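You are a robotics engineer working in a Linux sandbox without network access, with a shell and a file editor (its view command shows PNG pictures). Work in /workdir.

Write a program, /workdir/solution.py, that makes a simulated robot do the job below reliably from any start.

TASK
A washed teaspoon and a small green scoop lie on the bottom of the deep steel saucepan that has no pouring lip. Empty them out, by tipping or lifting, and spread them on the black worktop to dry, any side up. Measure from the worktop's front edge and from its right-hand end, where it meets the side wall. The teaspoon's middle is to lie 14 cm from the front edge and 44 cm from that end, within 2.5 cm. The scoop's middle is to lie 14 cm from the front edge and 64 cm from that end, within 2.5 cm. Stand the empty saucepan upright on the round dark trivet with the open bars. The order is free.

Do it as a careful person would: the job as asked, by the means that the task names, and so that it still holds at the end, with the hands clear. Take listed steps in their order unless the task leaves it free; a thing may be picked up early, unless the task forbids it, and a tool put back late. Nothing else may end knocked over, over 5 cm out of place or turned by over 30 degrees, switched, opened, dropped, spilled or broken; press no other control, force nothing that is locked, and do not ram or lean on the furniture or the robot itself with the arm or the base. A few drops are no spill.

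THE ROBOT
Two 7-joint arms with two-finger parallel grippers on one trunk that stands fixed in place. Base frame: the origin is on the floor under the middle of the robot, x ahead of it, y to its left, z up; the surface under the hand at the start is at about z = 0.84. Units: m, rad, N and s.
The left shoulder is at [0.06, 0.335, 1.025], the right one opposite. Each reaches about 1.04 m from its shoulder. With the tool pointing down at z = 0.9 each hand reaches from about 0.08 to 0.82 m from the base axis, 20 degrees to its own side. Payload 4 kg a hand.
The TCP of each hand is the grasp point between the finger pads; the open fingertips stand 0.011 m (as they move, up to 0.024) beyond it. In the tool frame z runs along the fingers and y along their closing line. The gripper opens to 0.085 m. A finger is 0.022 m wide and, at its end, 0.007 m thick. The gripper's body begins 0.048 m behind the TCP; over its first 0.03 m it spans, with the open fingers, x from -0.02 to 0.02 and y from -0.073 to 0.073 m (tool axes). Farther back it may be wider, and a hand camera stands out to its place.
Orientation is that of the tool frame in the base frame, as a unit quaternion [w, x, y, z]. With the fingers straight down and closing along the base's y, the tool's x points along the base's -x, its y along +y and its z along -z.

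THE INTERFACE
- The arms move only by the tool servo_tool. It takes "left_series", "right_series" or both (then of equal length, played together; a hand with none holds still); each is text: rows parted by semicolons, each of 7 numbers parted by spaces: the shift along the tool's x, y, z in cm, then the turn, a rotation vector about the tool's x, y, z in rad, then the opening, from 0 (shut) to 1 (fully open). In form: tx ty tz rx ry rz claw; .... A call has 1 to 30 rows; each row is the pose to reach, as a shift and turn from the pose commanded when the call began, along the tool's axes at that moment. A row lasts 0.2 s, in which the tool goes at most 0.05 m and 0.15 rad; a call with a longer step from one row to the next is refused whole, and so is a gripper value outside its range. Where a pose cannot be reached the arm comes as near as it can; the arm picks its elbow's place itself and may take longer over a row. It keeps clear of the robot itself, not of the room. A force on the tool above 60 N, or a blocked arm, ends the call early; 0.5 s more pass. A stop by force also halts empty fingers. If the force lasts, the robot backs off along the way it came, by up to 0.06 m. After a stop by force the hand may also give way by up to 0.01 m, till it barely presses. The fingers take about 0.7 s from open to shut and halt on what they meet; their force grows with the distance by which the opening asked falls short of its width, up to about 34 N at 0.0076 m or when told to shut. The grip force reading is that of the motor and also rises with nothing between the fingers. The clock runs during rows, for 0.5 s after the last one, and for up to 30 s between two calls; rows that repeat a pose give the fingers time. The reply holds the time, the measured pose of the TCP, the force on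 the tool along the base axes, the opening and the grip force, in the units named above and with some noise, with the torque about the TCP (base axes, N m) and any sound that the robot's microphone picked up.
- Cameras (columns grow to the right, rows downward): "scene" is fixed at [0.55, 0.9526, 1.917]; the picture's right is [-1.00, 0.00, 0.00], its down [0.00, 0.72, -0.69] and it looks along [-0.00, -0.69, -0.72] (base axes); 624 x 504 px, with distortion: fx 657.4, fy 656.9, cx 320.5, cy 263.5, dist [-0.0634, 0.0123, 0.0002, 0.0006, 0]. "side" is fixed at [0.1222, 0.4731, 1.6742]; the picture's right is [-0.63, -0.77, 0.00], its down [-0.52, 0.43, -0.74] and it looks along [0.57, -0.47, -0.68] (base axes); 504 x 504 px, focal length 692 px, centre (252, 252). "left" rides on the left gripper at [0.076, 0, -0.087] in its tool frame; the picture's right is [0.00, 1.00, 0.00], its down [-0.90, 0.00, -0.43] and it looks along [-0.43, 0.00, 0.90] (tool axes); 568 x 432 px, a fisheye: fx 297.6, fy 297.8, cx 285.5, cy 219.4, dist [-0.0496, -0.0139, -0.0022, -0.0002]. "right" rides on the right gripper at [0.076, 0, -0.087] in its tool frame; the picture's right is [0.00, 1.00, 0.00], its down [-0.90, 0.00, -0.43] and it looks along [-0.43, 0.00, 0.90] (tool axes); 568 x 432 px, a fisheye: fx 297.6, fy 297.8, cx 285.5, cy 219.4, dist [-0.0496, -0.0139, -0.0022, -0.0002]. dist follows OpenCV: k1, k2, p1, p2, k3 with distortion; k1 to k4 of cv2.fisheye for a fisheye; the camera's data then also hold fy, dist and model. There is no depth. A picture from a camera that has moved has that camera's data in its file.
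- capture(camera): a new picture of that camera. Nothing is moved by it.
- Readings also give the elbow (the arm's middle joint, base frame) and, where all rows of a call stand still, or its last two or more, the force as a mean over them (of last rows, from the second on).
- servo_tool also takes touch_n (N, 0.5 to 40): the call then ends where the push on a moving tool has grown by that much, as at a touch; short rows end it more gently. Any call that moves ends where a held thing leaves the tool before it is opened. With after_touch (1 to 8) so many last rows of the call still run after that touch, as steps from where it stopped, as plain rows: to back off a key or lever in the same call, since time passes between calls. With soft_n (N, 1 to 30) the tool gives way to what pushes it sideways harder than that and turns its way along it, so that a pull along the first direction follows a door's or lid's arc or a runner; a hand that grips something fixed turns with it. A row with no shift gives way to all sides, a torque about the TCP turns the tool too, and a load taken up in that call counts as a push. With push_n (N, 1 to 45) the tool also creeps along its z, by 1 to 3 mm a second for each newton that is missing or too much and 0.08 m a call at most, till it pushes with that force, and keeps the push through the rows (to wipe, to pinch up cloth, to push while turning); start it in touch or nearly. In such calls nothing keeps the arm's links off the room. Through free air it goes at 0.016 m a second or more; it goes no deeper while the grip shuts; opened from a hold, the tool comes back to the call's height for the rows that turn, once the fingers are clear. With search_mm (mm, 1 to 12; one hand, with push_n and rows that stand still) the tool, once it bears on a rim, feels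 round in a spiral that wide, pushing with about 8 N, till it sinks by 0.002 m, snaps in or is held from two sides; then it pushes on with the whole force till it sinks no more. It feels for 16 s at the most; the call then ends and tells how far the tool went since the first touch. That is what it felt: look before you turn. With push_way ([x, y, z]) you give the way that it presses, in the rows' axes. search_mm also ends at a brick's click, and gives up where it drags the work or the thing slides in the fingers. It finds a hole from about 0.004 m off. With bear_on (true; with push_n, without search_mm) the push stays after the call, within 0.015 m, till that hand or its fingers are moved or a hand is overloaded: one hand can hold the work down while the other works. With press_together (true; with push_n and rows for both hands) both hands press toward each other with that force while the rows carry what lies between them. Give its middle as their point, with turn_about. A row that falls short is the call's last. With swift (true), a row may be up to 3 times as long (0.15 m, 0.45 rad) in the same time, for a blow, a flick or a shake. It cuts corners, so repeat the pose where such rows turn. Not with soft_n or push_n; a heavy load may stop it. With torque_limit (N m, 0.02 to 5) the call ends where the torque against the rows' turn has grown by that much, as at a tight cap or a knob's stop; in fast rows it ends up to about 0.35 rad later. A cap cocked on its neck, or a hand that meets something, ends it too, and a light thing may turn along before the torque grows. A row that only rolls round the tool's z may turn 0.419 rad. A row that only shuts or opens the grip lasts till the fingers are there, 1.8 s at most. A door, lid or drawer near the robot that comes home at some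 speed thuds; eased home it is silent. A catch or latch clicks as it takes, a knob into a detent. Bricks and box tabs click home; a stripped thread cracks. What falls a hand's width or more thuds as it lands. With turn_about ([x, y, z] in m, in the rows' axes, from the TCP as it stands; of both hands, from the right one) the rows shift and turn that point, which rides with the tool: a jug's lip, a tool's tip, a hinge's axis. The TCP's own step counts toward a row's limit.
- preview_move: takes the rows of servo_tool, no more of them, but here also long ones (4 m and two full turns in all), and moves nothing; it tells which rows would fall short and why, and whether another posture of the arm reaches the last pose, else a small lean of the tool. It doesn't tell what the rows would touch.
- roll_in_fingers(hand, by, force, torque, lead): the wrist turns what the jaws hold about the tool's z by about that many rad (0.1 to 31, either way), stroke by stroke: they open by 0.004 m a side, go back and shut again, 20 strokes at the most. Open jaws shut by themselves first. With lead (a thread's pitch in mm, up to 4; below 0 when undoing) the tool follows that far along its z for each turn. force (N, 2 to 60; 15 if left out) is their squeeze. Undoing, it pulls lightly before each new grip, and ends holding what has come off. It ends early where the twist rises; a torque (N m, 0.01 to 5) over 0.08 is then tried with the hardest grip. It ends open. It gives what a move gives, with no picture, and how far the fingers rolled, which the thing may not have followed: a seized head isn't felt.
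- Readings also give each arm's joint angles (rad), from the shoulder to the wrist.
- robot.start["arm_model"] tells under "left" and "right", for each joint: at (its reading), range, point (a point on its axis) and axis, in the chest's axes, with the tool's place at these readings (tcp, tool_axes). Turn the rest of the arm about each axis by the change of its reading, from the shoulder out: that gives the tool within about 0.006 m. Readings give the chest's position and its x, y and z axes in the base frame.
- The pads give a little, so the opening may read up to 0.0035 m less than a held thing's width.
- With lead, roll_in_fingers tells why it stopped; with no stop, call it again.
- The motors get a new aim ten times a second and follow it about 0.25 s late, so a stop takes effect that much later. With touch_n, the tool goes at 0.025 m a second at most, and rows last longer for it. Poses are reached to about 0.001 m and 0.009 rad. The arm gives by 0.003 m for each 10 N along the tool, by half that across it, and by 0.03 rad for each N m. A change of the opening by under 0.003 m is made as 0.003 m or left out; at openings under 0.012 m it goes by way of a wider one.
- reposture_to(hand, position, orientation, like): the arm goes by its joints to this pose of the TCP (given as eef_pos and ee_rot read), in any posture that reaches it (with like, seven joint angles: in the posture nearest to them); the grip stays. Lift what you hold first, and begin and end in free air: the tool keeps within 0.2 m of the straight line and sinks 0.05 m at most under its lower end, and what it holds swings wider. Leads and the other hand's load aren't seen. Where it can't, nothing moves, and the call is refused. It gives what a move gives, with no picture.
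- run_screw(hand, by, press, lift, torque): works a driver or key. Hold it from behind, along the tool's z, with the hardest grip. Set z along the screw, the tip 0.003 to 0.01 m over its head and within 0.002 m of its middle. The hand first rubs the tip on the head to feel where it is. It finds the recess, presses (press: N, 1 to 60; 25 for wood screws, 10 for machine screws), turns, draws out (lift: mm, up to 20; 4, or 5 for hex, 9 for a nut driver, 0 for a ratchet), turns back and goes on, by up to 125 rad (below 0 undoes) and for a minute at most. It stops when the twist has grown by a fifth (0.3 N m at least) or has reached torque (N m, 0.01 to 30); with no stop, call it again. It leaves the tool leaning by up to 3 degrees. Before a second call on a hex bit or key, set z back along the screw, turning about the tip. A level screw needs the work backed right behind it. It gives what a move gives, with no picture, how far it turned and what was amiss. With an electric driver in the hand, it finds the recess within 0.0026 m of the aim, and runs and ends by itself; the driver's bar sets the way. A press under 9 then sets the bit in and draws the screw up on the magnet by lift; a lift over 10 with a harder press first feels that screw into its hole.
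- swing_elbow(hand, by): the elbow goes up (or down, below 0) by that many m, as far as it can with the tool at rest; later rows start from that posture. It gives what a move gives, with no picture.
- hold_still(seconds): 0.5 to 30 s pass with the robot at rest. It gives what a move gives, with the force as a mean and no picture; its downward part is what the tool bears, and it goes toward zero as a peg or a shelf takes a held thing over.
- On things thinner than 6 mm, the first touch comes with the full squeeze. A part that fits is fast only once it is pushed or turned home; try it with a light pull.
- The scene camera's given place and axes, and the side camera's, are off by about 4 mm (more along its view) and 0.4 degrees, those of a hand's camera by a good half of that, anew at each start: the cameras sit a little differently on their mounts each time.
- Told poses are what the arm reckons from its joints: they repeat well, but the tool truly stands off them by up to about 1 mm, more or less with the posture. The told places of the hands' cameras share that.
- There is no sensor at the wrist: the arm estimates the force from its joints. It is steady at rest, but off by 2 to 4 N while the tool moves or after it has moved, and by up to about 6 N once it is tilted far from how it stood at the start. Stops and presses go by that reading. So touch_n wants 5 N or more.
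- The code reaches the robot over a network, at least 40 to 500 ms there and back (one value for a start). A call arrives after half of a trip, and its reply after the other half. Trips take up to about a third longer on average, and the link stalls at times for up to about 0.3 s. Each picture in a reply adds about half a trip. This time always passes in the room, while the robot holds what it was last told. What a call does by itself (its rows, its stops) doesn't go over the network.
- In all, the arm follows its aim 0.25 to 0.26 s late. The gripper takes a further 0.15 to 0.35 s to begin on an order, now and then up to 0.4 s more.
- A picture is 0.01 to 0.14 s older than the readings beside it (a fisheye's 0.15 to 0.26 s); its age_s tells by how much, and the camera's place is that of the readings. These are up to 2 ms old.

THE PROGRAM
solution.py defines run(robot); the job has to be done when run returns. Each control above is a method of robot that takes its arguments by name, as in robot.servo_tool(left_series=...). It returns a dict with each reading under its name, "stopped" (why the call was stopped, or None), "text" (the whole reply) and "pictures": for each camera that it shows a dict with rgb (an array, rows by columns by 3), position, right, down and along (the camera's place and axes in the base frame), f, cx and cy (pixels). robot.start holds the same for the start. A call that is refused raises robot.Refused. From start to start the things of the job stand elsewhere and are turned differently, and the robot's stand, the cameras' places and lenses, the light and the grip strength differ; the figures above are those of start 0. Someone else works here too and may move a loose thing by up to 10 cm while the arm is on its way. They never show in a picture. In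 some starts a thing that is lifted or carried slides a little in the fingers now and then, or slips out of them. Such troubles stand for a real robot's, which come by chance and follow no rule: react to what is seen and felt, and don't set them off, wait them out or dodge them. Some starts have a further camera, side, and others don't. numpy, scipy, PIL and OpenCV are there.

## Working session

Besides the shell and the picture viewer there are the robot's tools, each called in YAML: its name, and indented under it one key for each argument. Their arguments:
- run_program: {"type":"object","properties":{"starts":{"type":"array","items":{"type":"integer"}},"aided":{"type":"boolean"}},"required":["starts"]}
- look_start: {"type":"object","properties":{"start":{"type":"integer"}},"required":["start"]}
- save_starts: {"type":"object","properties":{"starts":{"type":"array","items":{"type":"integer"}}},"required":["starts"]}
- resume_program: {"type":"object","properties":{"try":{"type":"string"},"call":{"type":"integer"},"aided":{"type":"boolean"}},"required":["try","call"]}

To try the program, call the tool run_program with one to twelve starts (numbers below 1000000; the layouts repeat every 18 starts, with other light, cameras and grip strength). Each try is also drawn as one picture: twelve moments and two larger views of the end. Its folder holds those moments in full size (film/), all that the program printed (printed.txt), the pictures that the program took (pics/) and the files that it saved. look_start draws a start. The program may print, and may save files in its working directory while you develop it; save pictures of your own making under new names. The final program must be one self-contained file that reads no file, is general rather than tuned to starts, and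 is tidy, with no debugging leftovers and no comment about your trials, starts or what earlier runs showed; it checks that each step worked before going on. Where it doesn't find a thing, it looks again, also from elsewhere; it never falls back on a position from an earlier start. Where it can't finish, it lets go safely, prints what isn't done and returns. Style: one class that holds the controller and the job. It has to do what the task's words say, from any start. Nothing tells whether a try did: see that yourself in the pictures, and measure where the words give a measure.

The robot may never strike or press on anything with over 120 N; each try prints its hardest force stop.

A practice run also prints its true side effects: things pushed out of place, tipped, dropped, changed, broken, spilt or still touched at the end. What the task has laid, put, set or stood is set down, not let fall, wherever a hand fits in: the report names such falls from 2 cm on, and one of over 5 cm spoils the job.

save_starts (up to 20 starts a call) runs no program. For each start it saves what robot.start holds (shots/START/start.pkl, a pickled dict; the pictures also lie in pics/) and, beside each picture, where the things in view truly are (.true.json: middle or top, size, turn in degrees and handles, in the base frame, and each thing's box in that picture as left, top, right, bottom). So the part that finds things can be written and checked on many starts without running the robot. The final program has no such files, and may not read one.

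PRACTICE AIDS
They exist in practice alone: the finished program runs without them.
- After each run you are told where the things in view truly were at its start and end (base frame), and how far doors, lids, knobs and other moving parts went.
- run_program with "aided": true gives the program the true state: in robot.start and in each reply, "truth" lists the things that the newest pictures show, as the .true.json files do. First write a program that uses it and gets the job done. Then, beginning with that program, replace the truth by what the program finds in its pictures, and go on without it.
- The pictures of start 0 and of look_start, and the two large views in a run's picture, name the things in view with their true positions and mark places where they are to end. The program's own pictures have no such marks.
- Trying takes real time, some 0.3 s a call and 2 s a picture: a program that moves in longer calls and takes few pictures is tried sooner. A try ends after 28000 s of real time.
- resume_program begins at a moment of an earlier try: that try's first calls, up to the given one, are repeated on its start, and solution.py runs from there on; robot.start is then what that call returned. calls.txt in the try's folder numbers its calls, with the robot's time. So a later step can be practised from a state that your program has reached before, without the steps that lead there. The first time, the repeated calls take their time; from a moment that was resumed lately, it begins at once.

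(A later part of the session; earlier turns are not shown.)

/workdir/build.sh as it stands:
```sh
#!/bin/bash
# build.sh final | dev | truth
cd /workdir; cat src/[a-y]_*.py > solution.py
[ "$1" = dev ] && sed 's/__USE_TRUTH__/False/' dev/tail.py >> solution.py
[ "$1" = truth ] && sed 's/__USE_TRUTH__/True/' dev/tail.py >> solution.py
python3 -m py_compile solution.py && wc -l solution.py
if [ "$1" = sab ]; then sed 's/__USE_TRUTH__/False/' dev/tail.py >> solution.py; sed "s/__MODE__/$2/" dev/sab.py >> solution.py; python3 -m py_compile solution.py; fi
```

```bash
cd /workdir && ./build.sh final && wc -l solution.py && cat solution.py | sed -n 1,480p
```

```text
1373 solution.py
1373 solution.py
"""Lifts a teaspoon and a scoop out of a saucepan, lays them out, and stands the pan on a trivet.

Poses are 4 x 4 matrices in the robot's base frame, and most helpers take whole arrays of them.
The worktop's frame has its origin in the front right corner, x pointing to the back wall and y
along the front edge. The pan's frame has its origin under its middle and x along the handle.
A utensil's frame has its origin under its middle and x pointing from the bowl to the handle.
A hold is the tool's pose in the frame of the thing that it holds.
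"""
from itertools import product

import cv2
import numpy as np
from scipy.ndimage import distance_transform_edt, maximum_filter1d
from scipy.spatial.transform import Rotation

# The job: the utensils' places in the worktop's frame, what counts as done, and when to give up.
GOALS = {"teaspoon": (0.14, 0.44), "scoop": (0.14, 0.64)}
LAID_WITHIN, STOOD_WITHIN = 0.012, 0.02
MOST_STEPS, MOST_MISHAPS = 30, 12

# The robot.
HANDS = ("left", "right")
OTHER = {"left": "right", "right": "left"}
FULL_OPENING, HANDLE_OPENING, RIM_OPENING = 0.085, 0.065, 0.036
CAMERA_PLACE, CAMERA_PITCH = (0.076, 0.0, -0.087), 0.443
WRIST_TO_TCP, WRIST_REACH = 0.31, (0.27, 0.728)
LINK_RADIUS, ARMS_APART = 0.055, 0.17
# The masses borne at the elbow, the wrist, the TCP and the pan, and the kg m that a shoulder holds.
MASSES, SHOULDER_LIMIT = (1.99, 1.97, 1.07, 0.65), 3.45

# The kitchen, in the worktop's frame but for the height of its top.
TOP, DEPTH, WALL_JOINT = 0.84, 0.70, 0.003
CUPBOARD_FRONT, CUPBOARD_BOTTOM = 0.35, 0.55
WALL_FITTINGS, CLUTTER_HEIGHT = 0.045, 0.13
# The map of clutter: its cell, and how far it reaches beyond the front edge.
CELL, OVERREACH = 0.01, 0.3
# The places over which a hand looks to measure the worktop's edges, and to search the whole of it.
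MEASURING_SPOTS = ((0.15, 0.3), (0.15, 0.55), (0.25, 0.2), (0.12, 0.4), (0.3, 0.3))
SEARCH_SPOTS = ((0.3, 0.65), (0.45, 0.35), (0.15, 0.35), (0.5, 0.7), (0.15, 0.7), (0.3, 0.95),
                (0.3, 0.15))

# The pan and the trivet.
PAN_RADIUS, PAN_INSIDE, PAN_FLOOR_RADIUS = 0.090, 0.083, 0.078
RIM_RADIUS, PAN_HEIGHT, PAN_FLOOR = 0.0878, 0.096, 0.005
HANDLE_END, PAN_WEIGHT = 0.256, 5.5
TRIVET_RADIUS, TRIVET_HEIGHT = 0.090, 0.018
BAR_PITCH, BAR_WIDTH = 0.0205, 0.008
SIDE_BY_SIDE = PAN_RADIUS + TRIVET_RADIUS + 0.01
# The freedom of a fit to the pan, in three shifts and three turns.
AT_REST = (0.004, 0.004, 0.002, 0, 0, 0.02)
UPRIGHT = (0.004, 0.004, 0.005, 0, 0, 0.03)
ASLANT = (0.004, 0.004, 0.004, 0.1, 0.1, 0.03)

# The utensils.
LENGTHS = {"teaspoon": 0.14, "scoop": 0.08}
UTENSIL_HEIGHT, SCOOP_BOWL = 0.012, -0.026
# Where a utensil can be taken: the place along it, its width there, the greatest height of the
# fingertips, the greatest skew of the jaws, and a cost.
GRIPS = {
    "teaspoon": [(0.01, 0.007, 0.008, 0.15, 0.0), (-0.01, 0.005, 0.008, 0.15, 0.3),
                 (0.03, 0.008, 0.008, 0.15, 0.5)],
    "scoop": [(SCOOP_BOWL, 0.028, 0.012, 0.6, 0.0), (0.003, 0.012, 0.012, 0.15, 0.5)],
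}
# How the jaws can stand round it: their offset to one side, the mean room on a side, and a cost.
JAW_SETTINGS = ((0.0, 0.009, 0.0), (-0.006, 0.015, 0.15), (0.006, 0.015, 0.15),
                (-0.012, 0.021, 0.3), (0.012, 0.021, 0.3), (0.0, 0.005, 0.6))


def vec(x, y, z):
    return np.stack(np.broadcast_arrays(x, y, z), -1).astype(float)


def pose(position=(0, 0, 0), turn=(0, 0, 0)):
    """Poses from positions and rotation vectors."""
    position, turn = np.broadcast_arrays(np.asarray(position, float), np.asarray(turn, float))
    result = np.zeros(position.shape[:-1] + (4, 4))
    matrices = Rotation.from_rotvec(turn.reshape(-1, 3).copy()).as_matrix()
    result[..., :3, :3] = matrices.reshape(position.shape + (3,))
    result[..., :3, 3] = position
    result[..., 3, 3] = 1
    return result


def shift(x=0, y=0, z=0):
    return pose(vec(x, y, z))


def flat(x, y, z, heading=0):
    return pose(vec(x, y, z), vec(0, 0, heading))


def aim(heading, tilt=0, lean=0):
    """The tool pointing down, its camera toward the heading, tilted that way and leant aside."""
    down = flat(0, 0, 0, heading) @ pose(turn=(np.pi, 0, 0))
    return down @ pose(turn=vec(0, tilt, 0)) @ pose(turn=vec(lean, 0, 0))


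# The tool in the pan's frame. Taken like this, the handle's end bears against the hand's body.
HANDLE_HOLD = shift(0.135, 0, 0.076) @ aim(np.pi, np.radians(45))
HANDLE_BEARING = np.array([0.235, 0.0, 0.095])
RIM_HOLD = (0.0845, 0.0, 0.065)


def sagging(angle):
    """How a pan turns, in its own frame, when its handle slides down between the fingers."""
    return pose(HANDLE_BEARING, vec(0, -angle, 0)) @ pose(-HANDLE_BEARING)


def turn_of(poses):
    """The rotation vectors of poses."""
    vectors = Rotation.from_matrix(poses[..., :3, :3].reshape(-1, 3, 3)).as_rotvec()
    return vectors.reshape(poses.shape[:-2] + (3,))


def heading_of(poses):
    return np.arctan2(poses[..., 1, 0], poses[..., 0, 0])


def tilt_of(poses):
    return np.arcsin(np.linalg.norm(poses[..., :2, 2], axis=-1).clip(0, 1))


def wrist_of(tools):
    return tools[..., :3, 3] - WRIST_TO_TCP * tools[..., :3, 2]


def wrap(angle):
    return (angle + np.pi) % (2 * np.pi) - np.pi


def apart(first, second):
    """The level distance between poses."""
    return np.linalg.norm(first[..., :2, 3] - second[..., :2, 3], axis=-1)


def carry(poses, points):
    """Points given in the frames of poses, in the base frame."""
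    return points @ np.swapaxes(poses[..., :3, :3], -1, -2) + poses[..., None, :3, 3]


def inside(frame, points):
    """Points of the base frame, in another frame."""
    return (points - frame[:3, 3]) @ frame[:3, :3]


def between(first, second, shares):
    """Poses on the straight way from one pose to another, along a new axis."""
    first, second = np.broadcast_arrays(first, second)
    step = np.linalg.inv(first) @ second
    shares = np.asarray(shares)[:, None]
    steps = pose(step[..., None, :3, 3] * shares, turn_of(step)[..., None, :] * shares)
    return first[..., None, :, :] @ steps


def combinations(*choices):
    """Every combination of some choices, as one flat array for each of them."""
    return [axis.ravel() for axis in np.meshgrid(*choices, indexing="ij")]


def degrees(first, last, step):
    """Evenly spaced angles, given in degrees, in radians."""
    return np.radians(np.arange(first, last + step / 2, step))


def circle(radius, height, count=48):
    angles = np.arange(count) * 2 * np.pi / count
    return vec(radius * np.cos(angles), radius * np.sin(angles), height)


def block_gap(*excesses):
    """The signed distance from a block, given how far a point lies beyond each of its faces."""
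    excesses = np.stack(np.broadcast_arrays(*excesses))
    return np.linalg.norm(np.maximum(excesses, 0), axis=0) + np.minimum(excesses.max(0), 0)


def hand_blocks(opening):
    """The gripper with its camera as convex blocks, each given by the corners of two end faces."""
    half = opening / 2
    link = np.arcsin((half - 0.0057) / 0.0575)
    crank = 0.699 - link
    tip = 0.0575 * np.cos(link) - 0.033
    knuckle_y = 0.0366 + 0.0315 * np.cos(crank) + 0.0041 * np.sin(crank)
    knuckle_z = -0.0835 + 0.0315 * np.sin(crank) - 0.0041 * np.cos(crank)
    finger = np.array([
        (tip, -0.011, 0.011, half, half + 0.0075),
        (tip - 0.025, -0.011, 0.011, half, half + 0.009),
        (tip - 0.037, -0.0135, 0.0135, half, half + 0.018),
        (tip - 0.048, -0.0135, 0.0135, half, half + 0.0315),
        (min(knuckle_z, tip - 0.06), -0.0135, 0.0135, 0.0, knuckle_y),
        (knuckle_z - 0.01, -0.0135, 0.0135, 0.0, knuckle_y - 0.003),
    ])
    body = [(-0.048, -0.02, 0.02, -0.03, 0.03), (-0.085, -0.03, 0.03, -0.04, 0.04),
            (-0.1, -0.04, 0.04, -0.04, 0.04), (-0.2, -0.045, 0.045, -0.045, 0.045)]
    camera = [(-0.08, 0.062, 0.092, -0.022, 0.022), (-0.115, 0.03, 0.1, -0.022, 0.022),
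              (-0.14, 0.0, 0.085, -0.045, 0.045), (-0.17, 0.0, 0.085, -0.045, 0.045)]
    plug = [(-0.085, -0.055, 0.0, -0.02, 0.02), (-0.12, -0.055, 0.0, -0.02, 0.02)]
    blocks = []
    for part in (finger, finger * (1, 1, 1, -1, -1), body, camera, plug):
        faces = [[(x0, y0, z), (x1, y0, z), (x1, y1, z), (x0, y1, z)] for z, x0, x1, y0, y1 in part]
        blocks += zip(faces, faces[1:])
    return np.array(blocks)


def hand_points(opening):
    """Points along the edges of the hand's blocks."""
    blocks = hand_blocks(opening)
    faces = np.concatenate([blocks, (blocks + np.roll(blocks, 1, axis=2)) / 2], axis=2)
    points = np.concatenate([faces, faces.mean(1, keepdims=True)], axis=1).reshape(-1, 3)
    return np.unique(points.round(4), axis=0)


def handle_top(radius):
    return 0.077 + 0.18 * (radius - 0.135)


def handle_edge(side):
    radius = np.linspace(0.105, HANDLE_END - 0.012, 16)
    return vec(radius, side * (0.010 + 0.025 * (radius - 0.135)), handle_top(radius))


def pan_blocks():
    """Points that span the pan's body, and points that span its handle."""
    body = np.vstack([circle(PAN_RADIUS, PAN_HEIGHT), circle(PAN_INSIDE, 0.0)])
    ends = [(radius, side, handle_top(radius) - drop) for radius in (PAN_INSIDE, HANDLE_END)
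            for side in (-0.013, 0.013) for drop in (0.0, 0.008)]
    return body, np.vstack([handle_edge(-1), handle_edge(1), ends])


def stances(pan, trivet):
    """The ways a pan with its rim at a given place can rest: by the trivet, on it or aslant."""
    rim = pan @ shift(z=PAN_HEIGHT)
    distance = apart(rim, trivet)
    axis = np.cross((0, 0, 1), rim[:3, 3] - trivet[:3, 3]) / max(distance, 1e-6)
    slope = np.arcsin(TRIVET_HEIGHT / np.clip(distance - 0.027, 0.06, 0.16))
    options = [(0.16, np.inf, 0.0, 0.0), (0.0, 0.115, TRIVET_HEIGHT, 0.0),
               (0.075, SIDE_BY_SIDE, PAN_FLOOR_RADIUS * np.sin(slope), slope)]
    return [pose(vec(*rim[:2, 3], TOP + rise + PAN_HEIGHT * np.cos(tilt)), tilt * axis)
            @ flat(0, 0, -PAN_HEIGHT, heading_of(pan))
            for nearest, farthest, rise, tilt in options if nearest <= distance < farthest]


def pan_gap(pan, points, within=False):
    """How far points are from the pan and the room under it, or from its wall if within it."""
    x, y, z = np.moveaxis(inside(pan, points), -1, 0)
    radius = np.hypot(x, y)
    inner = np.minimum(PAN_FLOOR_RADIUS + 0.15 * z, PAN_INSIDE)
    body = block_gap(inner - radius if within else radius - PAN_RADIUS, z - PAN_HEIGHT)
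    handle = block_gap(np.maximum(PAN_RADIUS - x, x - HANDLE_END), np.abs(y) - 0.013,
                       z - handle_top(x))
    return np.minimum(body, handle)


def utensil_points(name):
    """Points round a utensil's underside."""
    along, across = combinations(np.linspace(-0.5, 0.5, 15) * LENGTHS[name], (-1, 0, 1))
    return vec(along, across * np.where(along < -0.15 * LENGTHS[name], 0.013, 0.005), 0.0)


def outline(*strokes):
    """Points and outward normals along strokes that run anticlockwise round a shape."""
    points = np.vstack(strokes)
    tangents = np.vstack([np.gradient(stroke, axis=0) for stroke in strokes])
    normals = vec(tangents[:, 1], -tangents[:, 0], 0.0)
    return points, normals / np.linalg.norm(normals, axis=1, keepdims=True)


def rim_outline():
    return outline(circle(RIM_RADIUS, PAN_HEIGHT, 96))


def handle_outline():
    return outline(handle_edge(-1), handle_edge(1)[::-1])


def trivet_outline():
    ring = TRIVET_RADIUS - BAR_WIDTH
    strokes = [circle(TRIVET_RADIUS, 0.0, 96), circle(ring, 0.0, 48)[::-1]]
    for middle in np.arange(-3, 4) * BAR_PITCH:
        reach = np.sqrt(ring ** 2 - middle ** 2) - BAR_WIDTH
        along = np.linspace(-reach, reach, 12)
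        strokes += [vec(-side * along, middle + side * BAR_WIDTH / 2, 0.0) for side in (-1, 1)]
    return outline(*strokes)


def spoon_outlines():
    """The outline of the teaspoon's bowl, and that of its handle."""
    bowl = circle(1.0, 0.0, 36)[2:-1] * (0.0225, 0.014, 0.0) + (-0.0475, 0.0, UTENSIL_HEIGHT)
    along = np.linspace(-0.02, 0.066, 30)
    edge = vec(along, 0.0026 + 0.024 * along.clip(0), 0.008)
    return outline(bowl), outline(edge * (1, -1, 1), edge[::-1])


def make_view(picture):
    """A picture as colour, log brightness, greenness and a mask, with its camera's model."""
    u, _, vt = np.linalg.svd([picture["right"], picture["down"], picture["along"]])
    rgb = cv2.GaussianBlur(np.asarray(picture["rgb"], np.float32), (0, 0), 0.7)
    bright = rgb[rgb.mean(2) >= np.percentile(rgb.mean(2), 70)] + 1
    red, green, blue = np.moveaxis(rgb / np.median(bright / bright[:, 1:2], axis=0), -1, 0)
    greenness = np.minimum(green - red, 1.6 * green - 0.8 * (red + blue)) / np.sqrt(green + 20)
    return {
        "place": np.asarray(picture["position"], float),
        "axes": u @ vt,
        "focal": np.array([picture["f"], picture.get("fy", picture["f"])]),
        "centre": np.array([picture["cx"], picture["cy"]]),
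        "lens": np.asarray(picture.get("dist", np.zeros(5)), float),
        "fisheye": picture.get("model") == "fisheye",
        "colour": rgb + 10,
        "grey": np.log(rgb.mean(2) + 10),
        "green": greenness.astype(np.float32),
        "clear": np.ones(rgb.shape[:2], np.uint8),
    }


def project(view, points):
    """The pixels of points, and whether these lie within the lens's field."""
    x, y, z = np.moveaxis((points - view["place"]) @ view["axes"].T, -1, 0)
    lens, radius = view["lens"], np.hypot(x, y) + 1e-9
    angle = np.arctan2(radius, z)
    if view["fisheye"]:
        bent = np.minimum(angle, 1.3)
        bent = bent * np.polyval([*lens[3::-1], 1], bent ** 2)
    else:
        bent = np.tan(np.minimum(angle, 0.9))
        bent = bent * np.polyval([lens[4], lens[1], lens[0], 1], bent ** 2)
    pixels = np.stack([x, y], -1) * (bent / radius)[..., None] * view["focal"] + view["centre"]
    return pixels, angle < 0.95


def sample(view, channel, points):
    """A channel's values at a 2-d array of points, and which of these show in the picture."""
    pixels, in_field = project(view, points)
    pixels = pixels.astype(np.float32)
    values = cv2.remap(view[channel], pixels, None, cv2.INTER_LINEAR, None, cv2.BORDER_REPLICATE)
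    return values, in_field & (cv2.remap(view["clear"], pixels, None, cv2.INTER_NEAREST) > 0)


def square(size):
    return np.ones((size, size), np.uint8)


def silhouette(view, blocks, margin=0):
    """The pixels that convex blocks cover, widened by a margin in pixels."""
    covered = np.zeros_like(view["clear"])
    for block in blocks:
        points = block.reshape(-1, 3)
        points = points[(points - view["place"]) @ view["axes"][2] > 0.01]
        if len(points) > 2:
            corners = project(view, points)[0].round().astype(np.int32)
            cv2.fillConvexPoly(covered, cv2.convexHull(corners), 1)
    return cv2.dilate(covered, square(2 * margin + 1))


def without(view, frame, blocks, margin):
    """The view without what some blocks, given in a frame, hide of it."""
    hidden = silhouette(view, [carry(frame, block) for block in blocks], margin)
    return {**view, "clear": view["clear"] & (1 - hidden)}


def level_grid(frame, reach_x, reach_y, cell):
    """A 2-d array of points in a frame's level plane."""
    x, y = np.meshgrid(np.arange(*reach_x, cell), np.arange(*reach_y, cell), indexing="ij")
    return carry(frame, vec(x, y, 0.0))


def edges(view, grid):
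    """The slope of brightness over a grid, as complex numbers up to size 1, and where it shows."""
    grey, seen = sample(view, "grey", grid)
    grey = cv2.GaussianBlur(grey, (0, 0), 0.8)
    seen = cv2.erode(seen.astype(np.uint8), square(5)).astype(np.float32)
    slope = np.gradient(grey, axis=0) + 1j * np.gradient(grey, axis=1)
    return seen * slope / np.hypot(np.abs(slope), 0.12), seen


def fine_lines(view, grid):
    """Like edges, but for sharp detail of either contrast: the slope's angle is doubled."""
    grey, seen = sample(view, "grey", grid)
    detail = cv2.GaussianBlur(grey, (0, 0), 0.5) - cv2.GaussianBlur(grey, (0, 0), 2.0)
    seen = cv2.erode(seen.astype(np.uint8), square(3)).astype(np.float32)
    doubled = (np.gradient(detail, axis=0) + 1j * np.gradient(detail, axis=1)) ** 2
    real, imag, size = (cv2.GaussianBlur(part, (0, 0), 0.8)
                        for part in (doubled.real, doubled.imag, np.abs(doubled)))
    return seen * (real + 1j * imag) / (size + 0.025 ** 2), seen


def match_map(field, seen, shape, heading, cell, order):
    """For each grid cell, how well an outline put there follows a field's slopes, from -1 to 1."""
    turn = np.exp(1j * heading)
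    places = shape[0] @ (1, 1j, 0) * turn / cell
    slopes = (shape[1] @ (-1, -1j, 0) * turn) ** order
    reach = int(np.abs(places).max()) + 2
    cells = tuple(np.round([places.real, places.imag]).astype(int) + reach)

    def gather(image, weights):
        kernel = np.zeros((2 * reach + 1,) * 2, np.float32)
        np.add.at(kernel, cells, weights)
        return cv2.filter2D(image.astype(np.float32), -1, kernel, borderType=cv2.BORDER_CONSTANT)

    total = gather(field.real, slopes.real) + gather(field.imag, slopes.imag)
    return total / np.maximum(gather(seen, 1.0), 0.6 * len(places))


def outline_fit(view, shape, poses, width, least=0.4):
    """How well an outline at each of some poses parts a bright inside from a dark outside."""
    points, normals = shape
    inner, inner_seen = sample(view, "grey", carry(poses, points - width * normals))
    outer, outer_seen = sample(view, "grey", carry(poses, points + width * normals))
    seen = inner_seen & outer_seen
    steps = np.tanh((inner - outer) / 0.4) * seen
    return steps.sum(-1) / np.maximum(seen.sum(-1), least * len(points))


def polish(score, start, spread, rounds=10):
    """The pose near a start that scores best; spread gives the freedom in 3 shifts and 3 turns."""
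    random = np.random.default_rng(0)
    middle, spread = np.zeros(6), np.asarray(spread, float)
    for _ in range(rounds):
        steps = middle + spread * random.standard_normal((300, 6))
        best = steps[np.argsort(-score(start @ pose(steps[:, :3], steps[:, 3:])))[:25]]
        middle, spread = best.mean(0), 0.3 * spread + 0.7 * best.std(0)
    return start @ pose(middle[:3], middle[3:])


def search_worktop(views):
    """The worktop's frame, roughly, from the lines where its dark top ends; None if unclear."""
    cell = 0.006
    grid = level_grid(flat(0, 0, TOP), (-0.6, 1.5), (-1.5, 1.5), cell)
    spots, slopes = [], []
    for view in views:
        field, _ = edges(view, grid)
        grey, seen = sample(view, "grey", grid)
        darkest = cv2.erode(cv2.blur(grey, (3, 3)), square(5))
        if seen.any():
            keep = (np.abs(field) > 0.3) & (darkest < np.percentile(grey[seen], 25) + 0.4)
            spots += list(grid[keep] @ (1, 1j, 0))
            slopes += list(field[keep])
    spots, slopes = np.array(spots), np.array(slopes)

    def lengths(outward, offsets):
        """How much edge, dark side inward, lies on each of some parallel lines."""
        slope = slopes / outward
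        keep = slope.real > 3 * np.abs(slope.imag)
        bins = np.append(offsets, offsets[-1] + cell) - cell / 2
        votes = np.histogram((spots[keep] / outward).real, bins, weights=slope.real[keep])[0]
        return cell * np.convolve(votes, (0.25, 0.5, 0.25), "same")

    fronts, ends = np.arange(0.12, 0.7, cell), np.arange(0.15, 1.3, cell)
    fits = []
    for heading in degrees(-80, 80, 1):
        inward = np.exp(1j * heading)
        front, end = lengths(-inward, -fronts[::-1])[::-1], lengths(-1j * inward, ends)
        both = front + lengths(inward, fronts + DEPTH)
        fits.append((both.max() + end.max(), min(front[both.argmax()], end.max()),
                     heading, fronts[both.argmax()], ends[end.argmax()]))
    _, shortest, heading, front, end = max(fits)
    return flat(0, 0, TOP, heading) @ shift(front, -end) if shortest > 0.3 else None


def edge_offsets(view, frame, line, outward):
    """The points of a line at which the worktop's colour is seen to end, and how far out."""
    across = np.arange(-0.03, 0.03, 0.001)
    colour, seen = sample(view, "colour", carry(frame, line[:, None] + across[:, None] * outward))
    shown = seen.all(1) & (np.linalg.norm(carry(frame, line) - view["place"], axis=1) < 0.6)
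    # From outside, the slab's face shows, and its lower edge is not the one to measure from.
    if not shown.any() or inside(frame, view["place"]) @ outward > -0.02:
        return line[:0], across[:0]
    top, top_seen = sample(view, "colour", level_grid(frame, (0, 0.45), (0, 1.0), 0.01))
    colour = cv2.blur(colour, (1, 11))
    inner, steps = colour[:, :-7], np.linalg.norm(colour[:, 7:] - colour[:, 3:-4], axis=-1)
    shade = np.log(inner / np.median(top[top_seen], axis=0))
    stone = (np.abs(shade.mean(-1)) < 0.8) & (shade.std(-1) < 0.07)
    steps *= stone & (steps > 0.2 * inner.mean(-1)) & (steps == maximum_filter1d(steps, 7, axis=1))
    shown &= steps.any(1)
    return line[shown], across[5 + steps[shown].argmax(1)]


def refine_worktop(views, frame):
    """The worktop's frame fitted to its edges in close views; None if these don't show enough."""
    sides = [(vec(0, np.arange(0.05, 1.0, 0.002), 0), vec(-1, 0, 0)),
             (vec(np.arange(0.04, DEPTH - 0.04, 0.002), WALL_JOINT, 0), vec(0, -1, 0))]
    rows = [(*outward[:2], np.cross(point, outward)[2], offset) for line, outward in sides
```

run_program:
  starts: [103,106,115]

```text
start 103: the program ran to its end; ended at 288 s after 122 calls; force stops 0; side effects: none; picture: runs/022_start103/film.png
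truly, at the start (base frame, m): teaspoon middle [0.61, 0.1, 0.852], turned -90.0 degrees; black stone worktop top [0.59, 0.35, 0.84], turned -90.0 degrees; measuring scoop middle [0.56, 0.126, 0.854], turned -90.0 degrees; saucepan middle [0.673, 0.1, 0.889], turned 0.0 degrees; trivet middle [0.844, -0.135, 0.849], turned -167.0 degrees; jar lid middle [0.545, 0.358, 0.943], turned -90.0 degrees; milk powder jar middle [0.545, 0.358, 0.894], turned -90.0 degrees; dish cloth middle [0.353, -0.388, 0.843], its own corners [[0.269, -0.298, 0.843], [0.263, -0.466, 0.843], [0.432, -0.474, 0.844], [0.437, -0.305, 0.843]], 100% lying open; kettle plug middle [0.376, -0.507, 1.028], turned 180.0 degrees; kettle base middle [0.52, -0.415, 0.852], turned -28.0 degrees; side wall socket switch middle [0.422, -0.517, 1.04], turned to 0.0 degrees (shut 0.0, open 10.0); kettle cord middle [0.534, -0.509, 0.864]
truly, at the end (base frame, m): teaspoon middle [0.393, -0.1, 0.847], turned -87.0 degrees; measuring scoop middle [0.389, 0.097, 0.849], turned -110.0 degrees; saucepan middle [0.768, -0.098, 0.907], turned 155.0 degrees; trivet middle [0.844, -0.135, 0.849], turned -167.0 degrees; kettle plug middle [0.376, -0.507, 1.028], turned 180.0 degrees; side wall socket switch middle [0.422, -0.517, 1.04], turned to 0.0 degrees (shut 0.0, open 10.0); dish cloth middle [0.353, -0.388, 0.843], its own corners [[0.269, -0.298, 0.843], [0.263, -0.466, 0.843], [0.432, -0.474, 0.844], [0.437, -0.305, 0.843]], 100% lying open; jar lid middle [0.545, 0.358, 0.943], turned -90.0 degrees; kettle base middle [0.52, -0.415, 0.852], turned -28.0 degrees; kettle cord middle [0.534, -0.509, 0.864]; milk powder jar middle [0.545, 0.358, 0.894], turned -90.0 degrees
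truly, parts that move: side wall socket switch turns from 0 (shut) to 10 (open) degrees: 0 at the start, 0 to 0 on the way, 0 at the end; top drawer slides from 0 (shut) to 567 (open) mm: 0 at the start, 0 to 0 on the way, 0 at the end; left food cupboard door turns from 0 (shut) to 108 (open) degrees: 0 at the start, 0 to 0 on the way, 0 at the end; second drawer slides from 0 (shut) to 567 (open) mm: 0 at the start, 0 to 0 on the way, 0 at the end
Trouble: the fingers missed the scoop.
All is in place.

start 106: the program ran to its end; ended at 271 s after 131 calls; force stops 0; side effects: none; picture: runs/022_start106/film.png
truly, at the start (base frame, m): teaspoon middle [0.679, -0.467, 0.852], turned -135.0 degrees; black stone worktop top [0.842, -0.276, 0.84], turned -135.0 degrees; measuring scoop middle [0.662, -0.413, 0.854], turned -135.0 degrees; saucepan middle [0.724, -0.511, 0.889], turned -45.0 degrees; trivet middle [0.567, -0.863, 0.849], turned 132.0 degrees
truly, at the end (base frame, m): teaspoon middle [0.377, -0.448, 0.847], turned -155.0 degrees; black stone worktop top [0.842, -0.276, 0.84], turned -135.0 degrees; measuring scoop middle [0.519, -0.311, 0.849], turned -142.0 degrees; saucepan middle [0.496, -0.817, 0.907], turned 148.0 degrees; trivet middle [0.567, -0.863, 0.849], turned 132.0 degrees; kettle plug middle [0.084, -0.73, 1.028], turned 135.0 degrees; side wall socket switch middle [0.11, -0.77, 1.04], turned to 0.0 degrees (shut 0.0, open 10.0); dish cloth middle [0.152, -0.63, 0.843], its own corners [[0.156, -0.507, 0.843], [0.033, -0.622, 0.843], [0.147, -0.747, 0.844], [0.27, -0.631, 0.843]], 100% lying open; kettle base middle [0.251, -0.767, 0.852], turned -73.0 degrees
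truly, parts that move: side wall socket switch turns from 0 (shut) to 10 (open) degrees: 0 at the start, 0 to 0 on the way, 0 at the end; top drawer slides from 0 (shut) to 567 (open) mm: 0 at the start, 0 to 0 on the way, 0 at the end; left food cupboard door turns from 0 (shut) to 108 (open) degrees: 0 at the start, 0 to 0 on the way, 0 at the end
All is in place.

start 115: the program ran to its end; ended at 221 s after 92 calls; force stops 0; side effects: none; picture: runs/022_start115/film.png
truly, at the start (base frame, m): teaspoon middle [0.76, 0.1, 0.852], turned -90.0 degrees; black stone worktop top [0.74, 0.35, 0.84], turned -90.0 degrees; measuring scoop middle [0.71, 0.126, 0.854], turned -90.0 degrees; saucepan middle [0.823, 0.1, 0.889], turned 0.0 degrees; trivet middle [0.778, -0.16, 0.849], turned -117.0 degrees; kettle plug middle [0.526, -0.507, 1.028], turned 180.0 degrees; side wall socket switch middle [0.572, -0.517, 1.04], turned to 0.0 degrees (shut 0.0, open 10.0); dish cloth middle [0.503, -0.388, 0.843], its own corners [[0.419, -0.298, 0.843], [0.413, -0.467, 0.843], [0.582, -0.474, 0.844], [0.587, -0.305, 0.843]], 100% lying open; jar lid middle [0.695, 0.358, 0.943], turned -90.0 degrees; milk powder jar middle [0.695, 0.358, 0.894], turned -90.0 degrees
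truly, at the end (base frame, m): teaspoon middle [0.539, -0.105, 0.847], turned -100.0 degrees; black stone worktop top [0.74, 0.35, 0.84], turned -90.0 degrees; measuring scoop middle [0.545, 0.097, 0.849], turned 124.0 degrees; saucepan middle [0.698, -0.172, 0.907], turned -172.0 degrees; trivet middle [0.778, -0.16, 0.849], turned -117.0 degrees; kettle plug middle [0.526, -0.507, 1.028], turned 180.0 degrees; side wall socket switch middle [0.572, -0.517, 1.04], turned to 0.0 degrees (shut 0.0, open 10.0); dish cloth middle [0.503, -0.388, 0.843], its own corners [[0.419, -0.298, 0.843], [0.413, -0.467, 0.843], [0.582, -0.474, 0.844], [0.587, -0.305, 0.843]], 100% lying open; kettle base middle [0.67, -0.415, 0.852], turned -28.0 degrees; jar lid middle [0.695, 0.358, 0.943], turned -90.0 degrees; kettle cord middle [0.684, -0.509, 0.864]
truly, parts that move: side wall socket switch turns from 0 (shut) to 10 (open) degrees: 0 at the start, 0 to 0 on the way, 0 at the end; top drawer slides from 0 (shut) to 567 (open) mm: 0 at the start, 0 to 0 on the way, 0 at the end; second drawer slides from 0 (shut) to 567 (open) mm: 0 at the start, 0 to 0 on the way, 0 at the end; left food cupboard door turns from 0 (shut) to 108 (open) degrees: 0 at the start, 0 to 0 on the way, 0 at the end
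All is in place.
```

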